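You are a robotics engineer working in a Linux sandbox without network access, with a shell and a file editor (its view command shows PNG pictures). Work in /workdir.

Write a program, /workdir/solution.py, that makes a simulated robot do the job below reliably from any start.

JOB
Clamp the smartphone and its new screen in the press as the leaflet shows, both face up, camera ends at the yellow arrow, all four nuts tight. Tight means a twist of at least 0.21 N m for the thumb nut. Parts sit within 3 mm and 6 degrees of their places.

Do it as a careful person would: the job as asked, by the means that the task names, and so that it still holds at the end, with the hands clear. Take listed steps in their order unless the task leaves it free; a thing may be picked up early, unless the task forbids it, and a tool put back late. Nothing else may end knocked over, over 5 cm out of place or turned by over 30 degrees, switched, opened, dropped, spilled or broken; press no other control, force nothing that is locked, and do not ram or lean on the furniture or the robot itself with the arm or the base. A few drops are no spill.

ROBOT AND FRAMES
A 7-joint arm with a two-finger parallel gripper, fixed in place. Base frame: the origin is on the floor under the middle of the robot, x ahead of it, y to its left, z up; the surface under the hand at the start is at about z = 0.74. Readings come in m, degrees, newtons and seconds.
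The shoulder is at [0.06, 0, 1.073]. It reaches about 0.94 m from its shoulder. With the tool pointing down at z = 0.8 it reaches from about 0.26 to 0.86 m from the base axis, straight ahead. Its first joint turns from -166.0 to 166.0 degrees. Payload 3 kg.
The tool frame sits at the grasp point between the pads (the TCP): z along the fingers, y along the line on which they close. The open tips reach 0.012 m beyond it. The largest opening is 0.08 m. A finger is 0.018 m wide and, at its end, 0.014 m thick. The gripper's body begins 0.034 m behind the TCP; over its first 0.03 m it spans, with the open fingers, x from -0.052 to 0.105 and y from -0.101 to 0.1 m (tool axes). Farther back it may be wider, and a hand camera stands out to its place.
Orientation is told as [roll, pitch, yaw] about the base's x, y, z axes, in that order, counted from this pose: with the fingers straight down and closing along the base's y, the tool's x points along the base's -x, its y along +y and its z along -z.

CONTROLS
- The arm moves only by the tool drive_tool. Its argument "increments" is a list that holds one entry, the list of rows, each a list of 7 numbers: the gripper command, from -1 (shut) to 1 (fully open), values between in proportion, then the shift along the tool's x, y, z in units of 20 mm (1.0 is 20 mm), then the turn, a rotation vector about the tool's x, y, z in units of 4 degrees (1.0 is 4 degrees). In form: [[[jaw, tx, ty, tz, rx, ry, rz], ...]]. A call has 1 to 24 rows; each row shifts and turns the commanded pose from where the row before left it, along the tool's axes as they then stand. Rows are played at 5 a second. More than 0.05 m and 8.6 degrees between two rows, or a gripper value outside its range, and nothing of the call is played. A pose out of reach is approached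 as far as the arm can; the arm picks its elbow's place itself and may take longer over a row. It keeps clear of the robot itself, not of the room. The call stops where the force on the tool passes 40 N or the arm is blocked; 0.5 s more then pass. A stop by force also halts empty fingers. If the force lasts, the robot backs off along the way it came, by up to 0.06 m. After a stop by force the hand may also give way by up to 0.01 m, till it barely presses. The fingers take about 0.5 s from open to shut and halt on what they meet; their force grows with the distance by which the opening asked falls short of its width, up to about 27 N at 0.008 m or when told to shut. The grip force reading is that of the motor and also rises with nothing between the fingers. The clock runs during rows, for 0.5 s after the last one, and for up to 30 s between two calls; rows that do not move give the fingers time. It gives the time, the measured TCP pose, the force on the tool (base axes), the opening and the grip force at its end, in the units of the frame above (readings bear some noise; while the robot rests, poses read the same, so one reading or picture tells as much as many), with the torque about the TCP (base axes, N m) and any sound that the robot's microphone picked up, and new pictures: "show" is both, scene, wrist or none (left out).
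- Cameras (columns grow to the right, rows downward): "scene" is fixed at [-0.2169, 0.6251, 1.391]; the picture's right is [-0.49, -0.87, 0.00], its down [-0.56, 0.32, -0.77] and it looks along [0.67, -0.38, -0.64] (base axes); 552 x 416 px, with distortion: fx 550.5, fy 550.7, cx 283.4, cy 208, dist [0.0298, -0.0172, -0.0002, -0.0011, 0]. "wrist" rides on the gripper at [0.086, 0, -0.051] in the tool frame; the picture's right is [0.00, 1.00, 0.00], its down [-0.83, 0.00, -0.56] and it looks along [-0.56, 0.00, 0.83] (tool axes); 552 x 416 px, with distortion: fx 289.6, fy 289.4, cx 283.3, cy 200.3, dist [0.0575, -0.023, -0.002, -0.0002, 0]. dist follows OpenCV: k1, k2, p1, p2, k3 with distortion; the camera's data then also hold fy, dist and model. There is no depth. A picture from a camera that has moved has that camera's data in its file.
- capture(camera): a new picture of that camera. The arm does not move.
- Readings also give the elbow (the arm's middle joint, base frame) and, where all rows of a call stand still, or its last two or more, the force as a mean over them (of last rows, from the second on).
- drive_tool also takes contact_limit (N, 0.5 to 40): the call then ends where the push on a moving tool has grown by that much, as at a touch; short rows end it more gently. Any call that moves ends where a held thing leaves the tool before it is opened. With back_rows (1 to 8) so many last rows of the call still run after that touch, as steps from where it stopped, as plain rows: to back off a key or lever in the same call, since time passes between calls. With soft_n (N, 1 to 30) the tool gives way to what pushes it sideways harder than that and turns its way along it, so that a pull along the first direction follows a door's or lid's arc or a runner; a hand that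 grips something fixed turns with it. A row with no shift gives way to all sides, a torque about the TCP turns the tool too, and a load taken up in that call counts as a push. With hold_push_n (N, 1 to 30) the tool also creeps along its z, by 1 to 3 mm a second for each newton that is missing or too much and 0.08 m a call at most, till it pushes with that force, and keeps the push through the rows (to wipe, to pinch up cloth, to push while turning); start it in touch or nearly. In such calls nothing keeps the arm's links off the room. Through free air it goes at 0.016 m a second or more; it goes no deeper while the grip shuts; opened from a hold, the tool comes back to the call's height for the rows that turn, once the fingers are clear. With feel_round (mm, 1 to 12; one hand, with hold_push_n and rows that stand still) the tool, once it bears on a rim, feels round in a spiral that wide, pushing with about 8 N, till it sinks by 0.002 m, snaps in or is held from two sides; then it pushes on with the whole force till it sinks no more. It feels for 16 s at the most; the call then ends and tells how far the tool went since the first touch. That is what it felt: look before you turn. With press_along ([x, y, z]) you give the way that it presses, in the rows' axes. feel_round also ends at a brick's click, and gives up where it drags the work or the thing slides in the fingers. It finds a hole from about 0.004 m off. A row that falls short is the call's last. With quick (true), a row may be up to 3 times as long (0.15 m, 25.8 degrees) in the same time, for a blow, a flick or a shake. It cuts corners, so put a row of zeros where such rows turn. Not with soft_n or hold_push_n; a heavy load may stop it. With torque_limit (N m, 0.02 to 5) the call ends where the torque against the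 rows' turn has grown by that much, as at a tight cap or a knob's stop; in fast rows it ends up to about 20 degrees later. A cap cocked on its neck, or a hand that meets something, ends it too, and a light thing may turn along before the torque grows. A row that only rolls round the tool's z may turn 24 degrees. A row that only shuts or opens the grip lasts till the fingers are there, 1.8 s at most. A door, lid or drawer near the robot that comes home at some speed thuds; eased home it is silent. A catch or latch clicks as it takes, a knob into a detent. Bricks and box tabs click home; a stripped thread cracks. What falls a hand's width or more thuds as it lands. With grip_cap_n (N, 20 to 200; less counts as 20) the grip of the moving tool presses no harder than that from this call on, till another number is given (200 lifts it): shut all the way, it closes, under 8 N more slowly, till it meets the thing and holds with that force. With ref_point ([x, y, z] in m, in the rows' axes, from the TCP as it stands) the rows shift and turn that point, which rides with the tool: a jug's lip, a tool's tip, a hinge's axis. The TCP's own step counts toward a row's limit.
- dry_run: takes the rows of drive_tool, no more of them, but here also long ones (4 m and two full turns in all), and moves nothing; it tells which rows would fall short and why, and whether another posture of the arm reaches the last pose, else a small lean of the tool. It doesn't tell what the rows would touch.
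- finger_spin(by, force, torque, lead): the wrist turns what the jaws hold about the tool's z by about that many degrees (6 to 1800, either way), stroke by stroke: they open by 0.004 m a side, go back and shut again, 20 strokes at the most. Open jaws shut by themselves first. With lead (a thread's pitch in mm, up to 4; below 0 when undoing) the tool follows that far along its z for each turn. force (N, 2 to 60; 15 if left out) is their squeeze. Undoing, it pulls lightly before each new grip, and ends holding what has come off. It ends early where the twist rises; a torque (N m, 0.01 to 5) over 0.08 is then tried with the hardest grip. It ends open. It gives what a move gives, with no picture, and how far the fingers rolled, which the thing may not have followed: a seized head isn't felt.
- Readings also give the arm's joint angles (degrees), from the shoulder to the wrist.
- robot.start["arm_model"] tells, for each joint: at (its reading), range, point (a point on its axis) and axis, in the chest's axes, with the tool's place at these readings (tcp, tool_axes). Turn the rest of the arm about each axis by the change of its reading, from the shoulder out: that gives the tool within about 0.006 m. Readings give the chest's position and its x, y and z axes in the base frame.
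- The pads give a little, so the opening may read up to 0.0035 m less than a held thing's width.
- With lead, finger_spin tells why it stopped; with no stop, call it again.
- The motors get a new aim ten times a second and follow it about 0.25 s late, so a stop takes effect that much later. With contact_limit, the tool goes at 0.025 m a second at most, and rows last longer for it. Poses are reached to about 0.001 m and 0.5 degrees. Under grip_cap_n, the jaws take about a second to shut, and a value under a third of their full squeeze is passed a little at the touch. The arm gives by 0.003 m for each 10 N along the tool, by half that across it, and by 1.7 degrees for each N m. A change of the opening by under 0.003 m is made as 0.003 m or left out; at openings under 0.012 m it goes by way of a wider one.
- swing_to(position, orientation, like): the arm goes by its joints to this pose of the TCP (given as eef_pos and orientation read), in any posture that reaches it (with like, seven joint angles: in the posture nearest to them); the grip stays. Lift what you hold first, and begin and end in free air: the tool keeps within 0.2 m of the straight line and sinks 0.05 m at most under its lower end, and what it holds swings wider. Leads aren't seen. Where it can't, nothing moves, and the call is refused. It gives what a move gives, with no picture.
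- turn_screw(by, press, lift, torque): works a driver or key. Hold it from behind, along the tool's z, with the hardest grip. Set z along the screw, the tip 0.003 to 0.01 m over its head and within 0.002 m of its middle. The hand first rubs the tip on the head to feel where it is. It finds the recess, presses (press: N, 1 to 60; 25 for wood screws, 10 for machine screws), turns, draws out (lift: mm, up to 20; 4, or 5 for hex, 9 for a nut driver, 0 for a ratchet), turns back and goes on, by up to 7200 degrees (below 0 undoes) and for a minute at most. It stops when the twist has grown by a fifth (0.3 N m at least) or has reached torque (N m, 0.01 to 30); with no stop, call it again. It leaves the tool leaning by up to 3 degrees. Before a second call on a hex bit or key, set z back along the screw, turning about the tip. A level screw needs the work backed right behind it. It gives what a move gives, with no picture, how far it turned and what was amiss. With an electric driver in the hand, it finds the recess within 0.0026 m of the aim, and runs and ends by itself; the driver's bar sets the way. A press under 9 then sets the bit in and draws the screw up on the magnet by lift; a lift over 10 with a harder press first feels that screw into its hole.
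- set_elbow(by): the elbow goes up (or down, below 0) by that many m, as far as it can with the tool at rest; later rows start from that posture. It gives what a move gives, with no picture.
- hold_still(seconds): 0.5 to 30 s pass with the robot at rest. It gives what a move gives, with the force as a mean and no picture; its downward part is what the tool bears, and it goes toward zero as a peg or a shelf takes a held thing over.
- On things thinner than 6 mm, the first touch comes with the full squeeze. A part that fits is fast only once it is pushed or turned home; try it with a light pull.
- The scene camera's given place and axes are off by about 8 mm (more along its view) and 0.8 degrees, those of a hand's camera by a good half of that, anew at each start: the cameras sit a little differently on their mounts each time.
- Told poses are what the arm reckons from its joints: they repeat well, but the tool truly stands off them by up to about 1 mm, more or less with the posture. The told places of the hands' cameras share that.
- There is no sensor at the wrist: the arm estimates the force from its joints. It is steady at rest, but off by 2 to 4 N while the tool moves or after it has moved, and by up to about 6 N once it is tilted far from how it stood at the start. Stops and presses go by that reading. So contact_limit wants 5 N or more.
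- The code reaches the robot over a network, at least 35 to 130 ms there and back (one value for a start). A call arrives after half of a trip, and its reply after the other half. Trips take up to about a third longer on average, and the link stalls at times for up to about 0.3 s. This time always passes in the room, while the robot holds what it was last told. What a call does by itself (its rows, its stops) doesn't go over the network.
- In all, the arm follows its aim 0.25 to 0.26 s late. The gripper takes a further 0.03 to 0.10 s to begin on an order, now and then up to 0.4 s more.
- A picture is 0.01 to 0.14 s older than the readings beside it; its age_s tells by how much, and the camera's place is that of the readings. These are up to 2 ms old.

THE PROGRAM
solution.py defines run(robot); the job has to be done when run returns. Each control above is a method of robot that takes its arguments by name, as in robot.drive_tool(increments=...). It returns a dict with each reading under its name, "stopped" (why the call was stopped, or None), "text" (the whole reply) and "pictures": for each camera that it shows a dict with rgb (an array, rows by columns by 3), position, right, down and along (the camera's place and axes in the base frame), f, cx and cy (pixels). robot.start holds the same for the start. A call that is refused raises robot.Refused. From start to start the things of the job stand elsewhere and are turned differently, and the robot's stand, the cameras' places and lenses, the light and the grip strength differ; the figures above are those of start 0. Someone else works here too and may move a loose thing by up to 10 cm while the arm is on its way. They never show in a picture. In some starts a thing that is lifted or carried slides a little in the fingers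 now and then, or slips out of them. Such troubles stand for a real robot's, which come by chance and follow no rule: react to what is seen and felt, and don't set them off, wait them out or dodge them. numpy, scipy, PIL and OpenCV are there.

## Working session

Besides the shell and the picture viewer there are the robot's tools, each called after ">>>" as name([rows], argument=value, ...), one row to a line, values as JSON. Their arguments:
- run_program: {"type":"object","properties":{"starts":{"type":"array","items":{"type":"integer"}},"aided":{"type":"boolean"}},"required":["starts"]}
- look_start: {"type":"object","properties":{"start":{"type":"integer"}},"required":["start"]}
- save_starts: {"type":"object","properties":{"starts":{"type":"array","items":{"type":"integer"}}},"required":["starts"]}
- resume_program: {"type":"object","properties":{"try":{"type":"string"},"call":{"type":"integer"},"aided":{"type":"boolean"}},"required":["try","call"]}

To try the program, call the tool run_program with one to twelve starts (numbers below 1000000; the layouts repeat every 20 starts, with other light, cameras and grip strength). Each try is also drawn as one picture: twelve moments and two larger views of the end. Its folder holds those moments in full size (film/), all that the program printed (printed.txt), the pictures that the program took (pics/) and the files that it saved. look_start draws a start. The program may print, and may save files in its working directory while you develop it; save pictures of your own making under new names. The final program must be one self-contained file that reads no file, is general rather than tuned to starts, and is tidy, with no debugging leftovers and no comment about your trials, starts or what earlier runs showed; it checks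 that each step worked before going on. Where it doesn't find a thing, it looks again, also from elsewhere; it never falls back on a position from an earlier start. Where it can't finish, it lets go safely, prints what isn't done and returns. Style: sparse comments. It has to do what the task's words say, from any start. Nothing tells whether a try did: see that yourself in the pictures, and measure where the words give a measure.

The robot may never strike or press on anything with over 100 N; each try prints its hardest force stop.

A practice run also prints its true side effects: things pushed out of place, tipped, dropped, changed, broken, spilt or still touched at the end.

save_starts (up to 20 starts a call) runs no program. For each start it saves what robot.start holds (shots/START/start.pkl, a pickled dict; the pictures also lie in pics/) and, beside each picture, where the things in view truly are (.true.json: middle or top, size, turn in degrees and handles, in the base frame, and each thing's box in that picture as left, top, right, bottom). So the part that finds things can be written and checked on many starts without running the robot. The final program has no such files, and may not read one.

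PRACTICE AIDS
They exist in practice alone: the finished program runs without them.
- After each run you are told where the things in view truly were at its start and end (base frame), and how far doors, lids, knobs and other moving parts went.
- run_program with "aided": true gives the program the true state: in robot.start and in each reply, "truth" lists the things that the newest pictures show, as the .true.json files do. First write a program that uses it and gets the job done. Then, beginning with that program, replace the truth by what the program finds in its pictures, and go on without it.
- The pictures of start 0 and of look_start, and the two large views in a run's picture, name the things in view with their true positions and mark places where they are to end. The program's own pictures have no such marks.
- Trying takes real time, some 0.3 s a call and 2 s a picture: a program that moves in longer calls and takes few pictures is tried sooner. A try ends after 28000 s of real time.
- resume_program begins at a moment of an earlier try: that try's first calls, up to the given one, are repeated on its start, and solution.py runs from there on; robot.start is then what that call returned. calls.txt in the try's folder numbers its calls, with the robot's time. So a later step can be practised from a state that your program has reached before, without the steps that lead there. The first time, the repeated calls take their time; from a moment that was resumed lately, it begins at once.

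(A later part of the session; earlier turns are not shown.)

View /workdir/v/a.png

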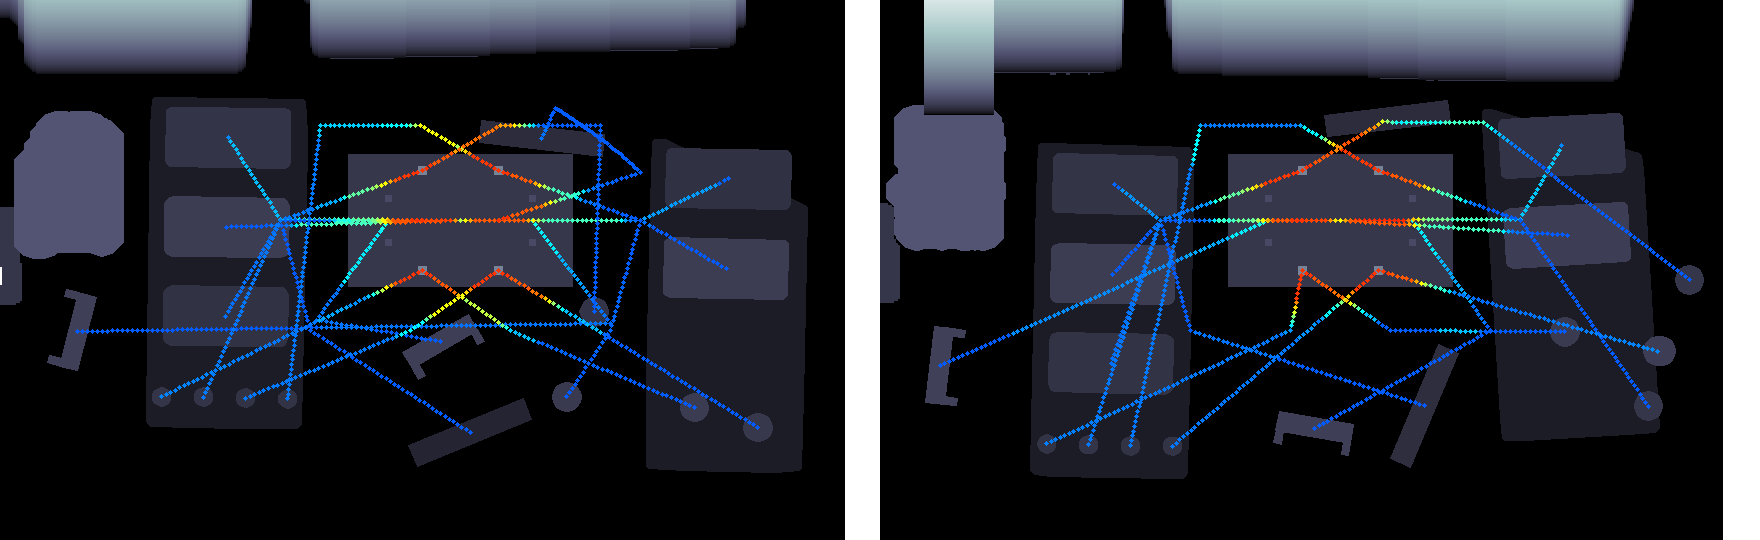

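```bash
cd /workdir && ls && wc -l src/*.py && cat build.sh && cat src/a_geom.py src/b_models.py
```

```text
__pycache__
ba.py
build.sh
crop.py
dev.py
dims.py
lib0.py
mont.py
pics
rec.py
runs
shots
solution.py
src
start0
t1.py
t2.py
t3.py
t4.py
t5.py
t6.py
t7.py
tri.py
tz.py
v
x_dev.py
x_probe.py
x_quick.py
x_spin.py
x_survey.py
  114 src/a_geom.py
  156 src/b_models.py
  251 src/c_vision.py
  134 src/d_terrain.py
  118 src/e_arm.py
  200 src/f_grips.py
  420 src/g_job.py
 1393 total
#!/bin/bash
# build.sh [extra files]: concatenates the sources
cd /workdir; cat src/[a-y]_*.py "$@" > solution.py; python3 -m py_compile solution.py
"""Assembles the screen press: fences, red pad, phone, screen, green pad, block, bars, washers, nuts."""
from collections import namedtuple
from itertools import product

import cv2
import numpy as np
from scipy.ndimage import median_filter
from scipy.optimize import least_squares
from scipy.spatial.transform import Rotation

MM = 1e-3
UP = np.array([0.0, 0.0, 1.0])


# ---------------------------------------------------------------- poses (4 x 4, metres)

def pose(xyz=(0, 0, 0), yaw=0.0, rot=None):
    T = np.eye(4)
    T[:3, :3] = Rotation.from_euler("z", yaw, degrees=True).as_matrix() if rot is None else rot
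    T[:3, 3] = xyz
    return T


def spin(rotvec):
    return Rotation.from_rotvec(rotvec).as_matrix()


def inv(T):
    return pose(-T[:3, :3].T @ T[:3, 3], rot=T[:3, :3].T)


def apply(T, points):
    return np.asarray(points, float) @ T[:3, :3].T + T[:3, 3]


def shifted(T, by):
    return pose(T[:3, 3] + by, rot=T[:3, :3])


def raised(T, by):
    T = T.copy()
    T[..., 2, 3] += by
    return T


def backed(T, by):
    """T drawn back along its own z."""
    return T @ pose([0, 0, -by])


def nudged(T, step):
    """T shifted by step[:3] and turned about its own origin by step[3:], both in base axes."""
    return pose(T[:3, 3] + step[:3], rot=spin(step[3:]) @ T[:3, :3])


def offset(T, ref):
    """The step that nudges ref onto T."""
    return np.r_[T[:3, 3] - ref[:3, 3], Rotation.from_matrix(T[:3, :3] @ ref[:3, :3].T).as_rotvec()]


def yaw_of(T):
    return np.degrees(np.arctan2(T[..., 1, 0] - T[..., 0, 1], T[..., 0, 0] + T[..., 1, 1]))


def tilt_of(T):
    return np.degrees(np.arccos(min(1.0, abs(T[2, 2]))))


def levelled(T):
    return pose(T[:3, 3], yaw_of(T))


def heading(angle):
    return np.array([np.cos(np.radians(angle)), np.sin(np.radians(angle)), 0 * angle]).T


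def wrap(angle, period=360.0):
    return (angle + period / 2) % period - period / 2


def norm(v):
    return np.linalg.norm(v, axis=-1)


def strides(poses):
    """The distances and the angles (degrees) from each pose to the next."""
    cosines = ((poses[1:, :3, :3] * poses[:-1, :3, :3]).sum((1, 2)) - 1) / 2
    return np.array([norm(np.diff(poses[:, :3, 3], axis=0)), np.degrees(np.arccos(np.clip(cosines, -1, 1)))])


def sigmas(xy, z, tilt, yaw):
    """Spread of a pose, from mm and degrees."""
    return np.r_[np.array([xy, xy, z]) * MM, np.radians([tilt, tilt, yaw])]


DOWN = pose(rot=np.diag([-1.0, 1.0, -1.0]))


def tool_pose(xyz, yaw, pitch=0.0, roll=0.0):
    """One pose of the tool, or many if the angles are arrays."""
    angles = np.stack(np.broadcast_arrays(pitch, roll, yaw), -1)
    T = np.tile(np.eye(4), angles.shape[:-1] + (1, 1))
    T[..., :3, :3], T[..., :3, 3] = Rotation.from_euler("yxz", angles, degrees=True).as_matrix(), xyz
    return T @ DOWN


def tool_yaw(T):
    return yaw_of(T @ DOWN)


def read_pose(reading):
    rot = Rotation.from_euler("xyz", reading["orientation"], degrees=True).as_matrix()
    return pose(reading["eef_pos"], rot=rot) @ DOWN


# ---------------------------------------------------------------- shapes of the parts (mm, origin in the underside)

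def circle(x, y, r, n=16):
    a = np.arange(n) * 2 * np.pi / n
    r = r / np.cos(np.pi / n)
    return np.c_[x + r * np.cos(a), y + r * np.sin(a)]


def rect(x0, x1, y0, y1, r=0.0):
    if not r:
        return np.array([[x0, y0], [x1, y0], [x1, y1], [x0, y1]], float)
    corners = [(x1 - r, y1 - r), (x0 + r, y1 - r), (x0 + r, y0 + r), (x1 - r, y0 + r)]
    return np.array([(x + r * np.cos(a), y + r * np.sin(a)) for k, (x, y) in enumerate(corners)
                     for a in np.radians(90 * k + np.linspace(0, 90, 5))])


class Shape:
    """Points along a part's edges, the boxes that it fills and patches of its top with their paint."""

    def __init__(self, height, outline, period):
        self.height, self.outline, self.period = height * MM, outline * MM, period
        self.radius = norm(self.outline).max()
        rim = np.vstack([a + (b - a) * t for a, b in zip(self.outline, np.roll(self.outline, 1, 0))
                         for t in np.arange(0, 1, 0.006 / norm(b - a))])
        self.rim = np.c_[rim, np.zeros(len(rim))]
        self.edges = np.zeros((0, 15))
        self.outlines = 0
        self.boxes, self.patches = [], {}

    def edge(self, polygon, z, step=3.0, bright=0, kind="top"):
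        """An anticlockwise outline; bright is +1 or -1 where its inside is known to be lighter or darker."""
        for a, b in zip(polygon, np.roll(polygon, -1, 0)):
            length = norm(b - a)
            along = np.r_[(b - a) / length, 0]
            out = np.cross(along, UP)
            n = max(1, round(length / step))
            face = out if kind == "foot" else UP
            side = 4 * self.outlines + round(np.arctan2(out[1], out[0]) / (np.pi / 2) + 0.01) % 4
            for t in (np.arange(n) + 0.5) / n:
                row = np.r_[np.r_[a + t * (b - a), z] * MM, along, out, face, bright, kind == "top", side]
                self.edges = np.vstack([self.edges, row])
        self.outlines += 1
        return self

    def box(self, x0, x1, y0, y1, z0, z1):
        self.boxes.append(np.array([[x0, y0, z0], [x1, y1, z1]]) * MM)
        return self

    def patch(self, paint, *rects):
        points = [(x, y, self.height / MM) for x0, x1, y0, y1 in rects
                  for x in np.linspace(x0, x1, 5) for y in np.linspace(y0, y1, 4)]
        self.patches[paint] = np.array(points) * MM
        return self


STUDS = [(-38, -50), (38, 50), (-38, 50), (38, -50)]
STUD_TOP, PIN_TOP, PLATE, THREAD = 56 * MM, 12 * MM, 16 * MM, 1.25 * MM
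BENCH_HEIGHT = 0.74
SNUG, TIGHT = 0.09, 0.21


def press_shape():
    plate = rect(-111.7, 111.7, -65.7, 65.7)
    s = Shape(0, plate, 360).edge(plate, -0.55, 6).box(-112, 112, -66, 66, -16, -0.5)
    s.edge(np.array([[-103.2, 0], [-90.8, -12.6], [-90.8, 12.6]]), 0.7, 2, 1)
    for x, y in STUDS:
        i, j = np.sign([x, y])
        s.edge(circle(106 * i, 60 * j, 3.3, 10), 1.2, 9, 1)
        s.edge(circle(x, y, 3.5, 10), 55.9, 9).box(x - 4.3, x + 4.3, y - 4.3, y + 4.3, 0, 55.7)
        s.edge(circle(72 * i, 22 * j, 1.1, 6), 12.3, 9, 1)
        s.box(72 * i - 3, 72 * i + 3, 22 * j - 3, 22 * j + 3, 0, 11.5)
    return s.patch("grey", (-60, 60, -30, 30)).patch("gold", (-96, -93, -3, 3))


def fence_shape():
    top = np.array([[-10, -38.1], [21.3, -38.1], [21.3, -32.1], [7, -32.1],
                    [7, 32.1], [21.3, 32.1], [21.3, 38.1], [-10, 38.1]])
    s = Shape(20, top, 360).edge(top, 20, 2.6)
    s.edges = s.edges[np.abs(s.edges[:, 0] - 7 * MM) > 0.1 * MM]
    s.edge(rect(-10, 21.3, -38.1, 38.1), 0.3, 5, kind="foot")
    s.edges = s.edges[(s.edges[:, 0] < 21 * MM) | (s.edges[:, 2] > 10 * MM)]
    s.box(-10, 8.5, -38, 38, 0, 20).box(8, 21.3, 30.5, 38, 0, 20).box(8, 21.3, -38, -30.5, 0, 20)
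    for y in (-22, 22):
        s.edge(circle(0, y, 3.1, 12), 20, 9, -1)
    return s.patch("pale", (-6, 2, -14, 14), (-6, 2, 29, 34), (-6, 2, -34, -29))


def bar_shape():
    top = rect(-10.9, 10.9, -61.9, 61.9)
    s = Shape(10, top, 180).edge(top, 10).edge(top, 0.5, 6, kind="foot").box(-11, 11, -62, 62, 0, 10)
    for y in (-50, 50):
        s.edge(circle(0, y, 4.75, 12), 10, 9, -1)
    return s.patch("blue", (-6, 6, -40, 40))


def sheet_shape(height, corner=6.0, period=180):
    top = rect(-62.2, 62.2, -29.7, 29.7, corner)
    s = Shape(height, top, period).edge(top, height, 4).box(-60, 60, -27.5, 27.5, 0, height)
    return s.edge(top, 0.3, 8, kind="foot") if height > 3 else s


def phone_shape():
    s = sheet_shape(7, 8.2, 360).edge(rect(-23.9, 48.2, -25.7, 9.4), 6.7, 4, -1)
    s.edge(rect(-53.6, 50.1, 10.9, 24.7), 6.7, 5).edge(circle(-52.9, -15.1, 4.45, 12), 6.7, 9, -1)
    return s.patch("green", (0, 45, 14, 21)).patch("grey", (-18, 42, -22, -18), (-18, 42, 3, 6))


def screen_shape():
    s = sheet_shape(2, 8.2, 360).edge(rect(-49.8, 49.8, -26.3, 26.3), 2, 4, -1)
    s.edge(circle(-55.2, -15, 2.25, 12), 2, 9, -1).edge(rect(-56.1, -54.3, -6.3, 6.3), 2, 1.5, -1)
    return s.patch("pale", (53, 59, -18, 18), (-59, -53, 11, 21))


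def ring_shape(height, outer, inner, paint):
    s = Shape(height, circle(0, 0, outer), 0).edge(circle(0, 0, outer, 32), height, 9)
    s.edge(circle(0, 0, inner, 16), height, 9, -1)
    s.box(-0.9 * outer, 0.9 * outer, -0.45 * outer, 0.45 * outer, 0, height)
    s.box(-0.45 * outer, 0.45 * outer, -0.9 * outer, 0.9 * outer, 0, height)
    s.box(-0.7 * outer, 0.7 * outer, -0.7 * outer, 0.7 * outer, 0, height)
    if height > 3:
        s.edge(circle(0, 0, outer, 20), 0.3, 9, kind="foot")
    s.patches[paint] = np.c_[circle(0, 0, (outer + inner) / 2), np.full(16, height)] * MM
    return s


FACE = (-55, 55, -22, 22)
PRESS = press_shape()
SHAPES = {
    "fence": fence_shape(),
    "red pad": sheet_shape(4).patch("red", FACE),
    "phone": phone_shape(),
    "screen": screen_shape(),
    "green pad": sheet_shape(4).patch("green", FACE),
    "block": sheet_shape(8).patch("even", FACE),
    "bar": bar_shape(),
    "washer": ring_shape(2, 9.15, 4.25, "pale"),
    "nut": ring_shape(14, 14.1, 4.05, "gold"),
}


def painted(paint, rgb):
    r, g, b = np.moveaxis(rgb + 4, -1, 0)
    most, least = rgb.max(-1) + 4, rgb.min(-1) + 4
    if paint == "even":
        return (least > 0.68 * most) & (most > 65) & (np.abs(np.log(most / np.median(most))) < 0.45)
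    return {
        "red": (r > 1.5 * g) & (r > 1.5 * b),
        "green": (g > 1.15 * r) & (g > 1.1 * b),
        "blue": (b > 1.25 * r) & (b > 1.1 * g),
        "gold": (r > 1.9 * b) & (g > 1.6 * b) & (r > 0.95 * g) | (g > 235) & (b < 0.8 * g),
        "pale": (least > 0.62 * most) & (most > 65),
        "grey": least > 0.62 * most,
        "wood": (r > 1.02 * g) & (r < 1.5 * g) & (r > 1.25 * b) & (r < 2.6 * b),
    }[paint]
```

```bash
cd /workdir && cat src/c_vision.py src/d_terrain.py
```

```text
# ---------------------------------------------------------------- seeing

class View:
    """One picture with its camera; mount is the correction of the told camera pose, in camera axes."""

    def __init__(self, picture, mount=np.eye(4), tool=None, opening=0.08):
        u, _, vt = np.linalg.svd(np.array([picture["right"], picture["down"], picture["along"]], float).T)
        self.told = pose(picture["position"], rot=u @ vt)
        self.focal = np.array([picture["f"], picture.get("fy", picture["f"])])
        self.centre = np.array([picture["cx"], picture["cy"]])
        self.dist = np.array(picture.get("dist", np.zeros(5)), float)
        self.rgb = cv2.GaussianBlur(np.asarray(picture["rgb"], np.float32), (0, 0), 0.5)
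        self.size = np.array(self.rgb.shape[1::-1])
        self.tool, self.opening = tool, opening
        self.blockers = [] if tool is None else [(tool, box) for box in finger_boxes(opening)]
        self.remount(mount)

    def remount(self, mount):
        self.camera = self.told @ mount
        self.eye = self.camera[:3, 3]

    def project(self, points):
        q = (points - self.eye) @ self.camera[:3, :3]
        depth = np.maximum(q[..., 2], 1e-3)
        x, y = np.clip(q[..., 0] / depth, -1.5, 1.5), np.clip(q[..., 1] / depth, -1.2, 1.2)
        k1, k2, p1, p2, k3 = self.dist
        r = x * x + y * y
        g = 1 + r * (k1 + r * (k2 + r * k3))
        return np.stack([x * g + 2 * p1 * x * y + p2 * (r + 2 * x * x),
                         y * g + p1 * (r + 2 * y * y) + 2 * p2 * x * y], -1) * self.focal + self.centre

    def on_level(self, pixel, z):
        K = np.array([[self.focal[0], 0, self.centre[0]], [0, self.focal[1], self.centre[1]], [0, 0, 1]])
        xy = cv2.undistortPoints(np.array(pixel, float).reshape(1, 1, 2), K, self.dist).ravel()
        ray = self.camera[:3, :3] @ np.r_[xy, 1]
        return self.eye + ray * (z - self.eye[2]) / ray[2]

    def sample(self, pixels, image=None):
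        image = self.rgb if image is None else image
        grid = pixels.reshape(-1, pixels.shape[-2], 2).astype(np.float32)
        values = cv2.remap(image, grid, None, cv2.INTER_LINEAR, borderMode=cv2.BORDER_REPLICATE)
        return values.reshape(pixels.shape[:-1] + image.shape[2:])

    def shows(self, points, blockers=(), margin=3):
        """Which points lie in the picture with nothing in front of them."""
        pixels = self.project(points)
        seen = ((pixels > margin) & (pixels < self.size - 1 - margin)).all(-1)
        for T, box in [*self.blockers, *blockers]:
            start = (self.eye - T[:3, 3]) @ T[:3, :3]
            ray = (points - self.eye) @ T[:3, :3] + 1e-12
            a, b = (box[0] - start) / ray, (box[1] - start) / ray
            enter, leave = np.minimum(a, b).max(-1), np.maximum(a, b).min(-1)
            seen &= ~((enter < leave) & (enter < 0.995) & (leave > 0))
        return seen


def finger_boxes(opening):
    half = opening / 2 / MM
    boxes = []
    for y0, y1, z0, z1, x in ((-1, 15, -10, 13.5, 10.5), (4, 22, -22, -6, 12), (8, 30, -45, -18, 13)):
        for side in (1, -1):
            ys = sorted([side * (half + y0), side * (half + y1)])
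            boxes.append(np.array([[-x, ys[0], z0], [x, ys[1], z1]]) * MM)
    return boxes


def solids(shape, T, grow=0.0):
    return [(T, box + [[-grow], [grow]]) for box in shape.boxes]


class EdgeMatch:
    """The visible edge points of a shape in one view, and the picture's edges across each of them."""

    def __init__(self, view, shape, T, reach, blockers=()):
        e = shape.edges
        points = apply(T, e[:, :3])
        towards = view.eye - points
        facing = (e[:, 9:12] @ T[:3, :3].T * towards).sum(1) / norm(towards)
        self.index = np.flatnonzero((facing > 0.12) & view.shows(points, [*solids(shape, T, -0.3 * MM), *blockers]))
        self.view, e, points = view, e[self.index], points[self.index]
        self.local, self.pixels = e[:, :3], view.project(points)
        along = view.project(points + e[:, 3:6] @ T[:3, :3].T * MM) - self.pixels
        along /= norm(along)[:, None]
        out = view.project(points + e[:, 6:9] @ T[:3, :3].T * MM) - self.pixels
        self.normal = along[:, ::-1] * [1, -1]
        self.normal *= np.sign((self.normal * out).sum(1))[:, None]
        self.found, self.strength = np.zeros((len(e), 1)), np.zeros((len(e), 1))
        if not len(e):
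            return
        s = np.arange(-reach - 1, reach + 1.01, 0.5)
        line = self.pixels[:, None] + self.normal[:, None] * s[:, None]
        profile = sum(view.sample(line + t * along[:, None]) for t in (-1, 0, 1)) / 3
        drop = (profile[:, :-2] - profile[:, 2:]) / (profile[:, 1:-1].mean(-1, keepdims=True) + 50)
        g = np.where(e[:, 12:13] == 0, norm(drop) / np.sqrt(3), np.maximum(drop.mean(-1) * e[:, 12:13], 0))
        before, here, after = g[:, :-2], g[:, 1:-1], g[:, 2:]
        peak = (here > before) & (here >= after)
        # A sharpened picture rings beside each strong edge.
        peak &= here > 0.3 * cv2.dilate(g, np.ones((1, 11)))[:, 1:-1]
        self.found = s[2:-2] + 0.25 * (before - after) / np.minimum(before - 2 * here + after, -1e-6) * peak
        self.strength = peak * np.clip((here - 0.012) / 0.05, 0, 1)

    def moved(self, points):
        return ((self.view.project(points) - self.pixels) * self.normal).sum(-1)

    def nearest(self, points, width):
        """For each point, how far off the likeliest edge lies (pixels), and its weight."""
        gaps = self.found - self.moved(points)[:, None]
        weights = self.strength * np.exp(-0.5 * (gaps / width) ** 2)
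        rows, best = np.arange(len(gaps)), weights.argmax(1)
        return gaps[rows, best], weights[rows, best]

    def slopes(self, T):
        base = self.moved(apply(T, self.local))
        return np.stack([self.moved(apply(nudged(T, d * 1e-5), self.local)) - base for d in np.eye(6)], 1) / 1e-5


class Fit:
    """The pose that lays a shape's edges on those of some views, starting from guess (known to within spread)."""

    def __init__(self, shape, guess, views, spread, blockers=(), reach=6):
        self.shape, self.views = shape, views
        T, prior = guess, np.diag(spread ** -2.0)
        for width in (w for w in (8, 6, 4, 2.8, 2, 1.4, 1, 0.7) if w <= 0.7 * reach):
            matches = [EdgeMatch(v, shape, T, max(3, 1.6 * width), blockers) for v in views]
            slopes = np.vstack([m.slopes(T) for m in matches])
            noise = max(0.8, width)
            for _ in range(3):
                gaps, weights = np.hstack([m.nearest(apply(T, m.local), width) for m in matches])
                self.information = slopes.T * weights @ slopes / noise ** 2
                pull = slopes.T @ (weights * gaps) / noise ** 2 - prior @ offset(T, guess)
                T = nudged(T, np.linalg.solve(self.information + prior, pull))
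        self.pose, self.count = T, len(weights)
        self.spread = np.sqrt(np.diag(np.linalg.inv(self.information + prior)))
        supports, self.shown = [], 0.0
        for m in matches:
            top = shape.edges[m.index, 13] > 0
            self.shown = max(self.shown, top.sum() / shape.edges[:, 13].sum())
            if top.sum() > 8:
                weights, sides = m.nearest(apply(T, m.local), 1.0)[1][top], shape.edges[m.index[top], 14].astype(int)
                # Short sides count nearly as much as long ones, so a shape that has slid along itself scores low.
                supports.append(np.average(weights, weights=np.bincount(sides)[sides] ** -0.7))
        self.support = min(supports, default=0.0)
        self.paint = max(paint_match(shape, T, v, blockers) for v in views)
        self.relative = inv(views[0].camera) @ T

    @property
    def good(self):
        return self.support > 0.55 and self.paint > 0.6

    def __repr__(self):
        return f"<{np.round(self.pose[:3, 3] * 1e3, 1)} yaw {yaw_of(self.pose):.1f} tilt {tilt_of(self.pose):.1f} sup {self.support:.2f} shown {self.shown:.2f} paint {self.paint:.2f}>"  # DEV


def paint_match(shape, T, view, blockers=()):
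    shares = []
    for paint, patch in shape.patches.items():
        points = apply(T, patch)
        points = points[view.shows(points, blockers)]
        if len(points) >= 4:
            shares.append(painted(paint, view.sample(view.project(points))).mean())
    return min(shares, default=0.0)


def plan_view(view, frame, half, cell, blockers=()):
    """The picture laid onto the xy plane of frame, and which of its cells are in sight."""
    xs, ys = (np.arange(-round(h / cell), round(h / cell) + 1) * cell for h in half)
    points = apply(frame, np.stack([*np.meshgrid(xs, ys), np.zeros((len(ys), len(xs)))], -1))
    pixel = norm(frame[:3, 3] - view.eye) / view.focal[0]
    image = cv2.GaussianBlur(view.rgb, (0, 0), 0.45 * cell / pixel) if cell > 1.3 * pixel else view.rgb
    coarse = view.shows(points[::3, ::3], blockers, 1).astype(np.uint8)
    seen = np.repeat(np.repeat(coarse, 3, 0), 3, 1)[:len(ys), :len(xs)] > 0
    return view.sample(view.project(points), image), seen


def search(shape, view, level, half, blockers=(), most=4, cell=None):
    """Likely poses of a shape whose top lies in the xy plane of level, within half of its origin."""
    cell = cell or max(1.0 * MM, shape.radius / 40)
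    r = int(shape.radius / cell) + 2
    image, seen = plan_view(view, level, np.add(half, r * cell), cell, blockers)
    image = cv2.GaussianBlur(image, (0, 0), 0.7)
    gx, gy = (cv2.Sobel(image, -1, *d) / (8 * (image.mean(-1, keepdims=True) + 50)) for d in ((1, 0), (0, 1)))
    field = np.dstack([(gx * gx - gy * gy).mean(-1), (2 * gx * gy).mean(-1)])
    field *= (seen / ((gx * gx + gy * gy).mean(-1) + 0.025 ** 2))[..., None]
    edges = shape.edges[(shape.edges[:, 13] > 0) & (np.abs(shape.edges[:, 2] - shape.height) < 2 * MM)]
    turns = np.arange(0, max(shape.period, 1), 5 if shape.radius < 0.05 else 4)
    scores = []
    for turn in turns:
        at = np.round(apply(pose(yaw=turn), edges[:, :3])[:, :2] / cell).astype(int) + r
        angle = 2 * (np.arctan2(edges[:, 7], edges[:, 6]) + np.radians(turn))
        template = np.zeros((2 * r + 1, 2 * r + 1, 2), np.float32)
        np.add.at(template, (at[:, 1], at[:, 0]), np.c_[np.cos(angle), np.sin(angle)] / len(edges))
        scores.append(cv2.matchTemplate(field.astype(np.float32), template, cv2.TM_CCORR))
    best, which = np.max(scores, 0), np.argmax(scores, 0)
    rows, cols = np.nonzero((best > 0.3) & (best == cv2.dilate(best, np.ones((7, 7)))))
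    found = []
    for k in np.argsort(-best[rows, cols])[:60]:
        xy = (np.array([cols[k], rows[k]]) - (np.array(best.shape[::-1]) - 1) / 2) * cell
        for flip in (0, 180) if shape.period == 360 else (0,):
            T = level @ pose([*xy, -shape.height], turns[which[rows[k], cols[k]]] + flip)
            if paint_match(shape, T, view, blockers) > 0.5:
                found.append(T)
        if len(found) >= most:
            break
    return found


def best_fit(shape, guess, view, blockers, spread, reach):
    """A fit that starts from a part lying as guessed, and from leaning ones if that is poor."""
    fit = Fit(shape, guess, [view], spread, blockers, reach)
    if not 0.3 < fit.support < 0.85 or fit.paint < 0.5:
        return fit
    top = apply(guess, [0, 0, shape.height])
    leans = [spin(heading(a) * np.radians(7 if shape.period else 22)) for a in range(0, 360, 60)]
    others = [Fit(shape, pose(top + R @ (guess[:3, 3] - top), rot=R @ guess[:3, :3]), [view],
                  np.maximum(spread, sigmas(5, 5, 10, 5)), blockers, reach) for R in leans]
    other = max(others, key=lambda f: f.support)
    return other if other.support > fit.support + 0.08 else fit


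def distinct(fits, apart):
    kept = []
    for fit in sorted(fits, key=lambda f: -f.support * np.sqrt(f.shown)):
        if fit.good and all(norm(middle(fit.shape, fit.pose) - middle(k.shape, k.pose)) > apart for k in kept):
            kept.append(fit)
    return kept


def middle(shape, T):
    return apply(T, [*(shape.outline.min(0) + shape.outline.max(0)) / 2, shape.height / 2])


def calibrate(fits, press):
    """The camera's true seat on the hand and the press's pose, from sightings of the press."""
    sightings = []
    for fit in fits:
        view = fit.views[0]
        cover = np.linalg.inv(fit.information + np.eye(6)) + np.diag(sigmas(0.3, 0.3, 0.05, 0.05) ** 2)
        sightings.append((view.told, fit.relative, np.linalg.inv(np.linalg.cholesky(cover))))

    def unpack(x):
        return nudged(np.eye(4), x[:6]), pose(x[6:9], np.degrees(x[9]))

    def errors(x):
        mount, T = unpack(x)
        return np.concatenate([white @ offset(told @ mount @ relative, T) for told, relative, white in sightings]
                              + [x[:6] / sigmas(3, 5, 0.5, 0.5)])

    start = np.r_[np.zeros(6), press[:3, 3], np.radians(yaw_of(press))]
    return unpack(least_squares(errors, start, x_scale=1e-3, loss="soft_l1", f_scale=2).x)


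# ---------------------------------------------------------------- what stands where

def lattice(xs, ys, zs):
    return np.stack(np.meshgrid(xs, ys, zs, indexing="ij"), -1).reshape(-1, 3).astype(float)


def hand_points():
    """Points on the hand's body, camera and wrist, in the tool frame."""
    across = np.linspace(-101, 101, 22)
    turn = np.linspace(0, 2 * np.pi, 24, endpoint=False)
    parts = [lattice([-19, -10, 0, 10, 19], across, [-34]), lattice([-22, 22], across, [-46]),
             lattice([-25, 25], across, [-60, -75]), lattice([-32, 32], across, [-92]),
             lattice([-10, 0, 10], [-101, 101], [-46, -60, -75, -92]),
             lattice([-52, -42, -32], np.linspace(-20, 20, 5), [-44]),
             lattice([-52], np.linspace(-20, 20, 5), [-56, -68, -80, -92]),
             lattice([88], [-25, 0, 25], [-120, -150]), lattice([65], [-40, 40], [-120, -150])]
    parts += [lattice([x], np.linspace(-17, 17, 5), [z])
              for x, z in ((98, -42), (86, -50), (74, -58), (104, -52), (109, -63), (62, -72), (50, -80), (38, -88))]
    parts += [np.c_[r * np.cos(turn), r * np.sin(turn), 0 * turn + z] for r, z in ((46, -108), (48, -150), (52, -205))]
    return np.vstack(parts) * MM


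def finger_points(opening):
    xs = np.linspace(-9, 9, 7)
    one = np.vstack([lattice(xs, np.linspace(0, 14, 6), [12]), lattice(xs, [14.5], [4, -4]), lattice([-9, 9], [0, 7], [4, -6]),
                     lattice(xs, [17], [-12]), lattice(xs, [21], [-22]), lattice(xs, [25], [-32])]) * MM
    one[:, 1] += opening / 2
    return np.vstack([one, one * [1, -1, 1]])


HAND = hand_points()
TIPS = 12 * MM


def disc(radius):
    return cv2.getStructuringElement(cv2.MORPH_ELLIPSE, (2 * radius + 1,) * 2)


class Terrain:
    """Heights over the bench on a 1 mm grid, in the press's axes."""

    HALF = np.array([660, 400])
    TALL = 1.0
    BOARD_LEAN = np.tan(np.radians(30))
    WALL_GAP = 16 * MM

    def __init__(self, press, views, parts):
        self.frame = shifted(press, -UP * PLATE)
        self.level = self.frame[2, 3]
        blockers = solids(PRESS, press, 2 * MM) + [b for p in parts for b in solids(p.shape, p.pose, 3 * MM)]
        votes = dict.fromkeys(("wood", "blue", "gold", "seen"), 0)
        for view in views:
            image, seen = plan_view(view, self.frame, self.HALF * MM, 2 * MM, blockers)
            seen = cv2.erode(seen.astype(np.uint8), disc(1)) > 0
            for paint in votes:
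                votes[paint] = votes[paint] + (seen if paint == "seen" else seen & painted(paint, image)) * 1

        def fine(mask, speck=1):
            mask = cv2.morphologyEx(mask.astype(np.uint8), cv2.MORPH_OPEN, disc(speck))
            return np.repeat(np.repeat(mask, 2, 0), 2, 1)[:-1, :-1] > 0

        bench = votes["wood"] + votes["blue"] > 0.3 * votes["seen"]
        foreign = fine(~bench & (votes["seen"] > 0), 3)
        mat = fine(votes["blue"] > 0.5 * votes["seen"])
        X, Y = np.meshgrid(*(np.arange(-h, h + 1) * MM for h in self.HALF))

        # The bench ends at a wall on one side and at boards that lean away behind the press.
        rows = foreign[np.abs(Y[:, 0] + 0.08) < 0.16] & (X[0] > 0.2)
        edge = np.median(np.where(rows.any(1), X[0, rows.argmax(1)], X.max()))
        behind = foreign & (Y > 0.105)
        foot = np.where(behind.any(0), Y[behind.argmax(0), 0], Y.max()).astype(np.float32)
        foot[X[0] > edge - 0.01] = Y.max()
        foot = cv2.erode(median_filter(foot, 31)[None], np.ones((1, 25)))[0]
        front = self.front_edge(views)
        self.top = (X < edge) & (Y < foot) & (Y > front)

        clutter = foreign & self.top & (Y > front + 0.015) & (X < edge - 0.015)
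        rims = cv2.dilate((fine(votes["gold"] > 0.5 * votes["seen"], 6) & self.top).astype(np.uint8), disc(6)) > 0
        depth = cv2.distanceTransform((clutter & ~rims).astype(np.uint8), cv2.DIST_L2, 3)
        mats = np.zeros(X.shape, np.uint8)
        for outline in cv2.findContours(cv2.morphologyEx((mat & self.top).astype(np.uint8), cv2.MORPH_CLOSE, disc(8)),
                                        cv2.RETR_EXTERNAL, cv2.CHAIN_APPROX_SIMPLE)[0]:
            if cv2.contourArea(outline) > 3000:
                cv2.fillConvexPoly(mats, cv2.convexHull(outline), 1)
        self.fixed = np.select([X > edge + self.WALL_GAP, Y > foot, depth > 20, rims, clutter, mats > 0],
                               [self.TALL, np.minimum((Y - foot) / self.BOARD_LEAN, 0.3), 0.25, 0.035, 0.015, 4 * MM]
                               ).astype(np.float32)
        self.stamp(self.fixed, PRESS, press)
        self.update(parts)

    def front_edge(self, views):
        """Where the bench ends towards the robot: the strongest long edge on that side."""
        total = 0
        for view in views[:3]:
            image, seen = plan_view(view, self.frame, (0.3, 0.36), 2 * MM)
            step = norm(np.diff(image, axis=0)) * seen[1:] * seen[:-1]
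            total = total + np.percentile(step, 35, axis=1)
        return (np.argmax(total[:70]) + 0.5) * 2 * MM - 0.36

    def cells(self, points):
        at = np.round(apply(inv(self.frame), points)[..., :2] / MM).astype(int) + self.HALF
        return np.clip(at[..., 1], 0, 2 * self.HALF[1]), np.clip(at[..., 0], 0, 2 * self.HALF[0])

    def stamp(self, heights, shape, T):
        prisms = [(rect(*b[:, 0], *b[:, 1]), b[:, 2]) for b in shape.boxes]
        if len(shape.outline) > 8:
            prisms = [(shape.outline, (0, shape.height))]
        for outline, zs in prisms:
            corners = apply(T, np.vstack([np.c_[outline, np.full(len(outline), z)] for z in zs]))
            mask = np.zeros(heights.shape, np.uint8)
            cv2.fillConvexPoly(mask, cv2.convexHull(np.stack(self.cells(corners)[::-1], -1).astype(np.int32)), 1)
            np.maximum(heights, corners[:, 2].max() - self.level, out=heights, where=mask > 0)

    def update(self, parts, bumps=()):
        """Adds the parts as they lie, and the points at which the fingers have met something."""
        self.heights = self.fixed.copy()
        for part in parts:
            self.stamp(self.heights, part.shape, part.pose)
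        for points in bumps:
            np.maximum.at(self.heights, self.cells(points), points[:, 2] - self.level)
        self.grown = {0: self.heights}

    def under(self, points, margin=0):
        """The height of the highest thing within margin mm of each point, in the base frame."""
        if margin not in self.grown:
            self.grown[margin] = cv2.dilate(self.heights, disc(margin))
        return self.grown[margin][self.cells(points)] + self.level

    def clearance(self, poses, points, margin):
        """How far the given points of each pose stay over everything."""
        world = points @ np.swapaxes(poses[..., :3, :3], -1, -2) + poses[..., None, :3, 3]
        return (world[..., 2] - self.under(world, margin)).min(-1)
```

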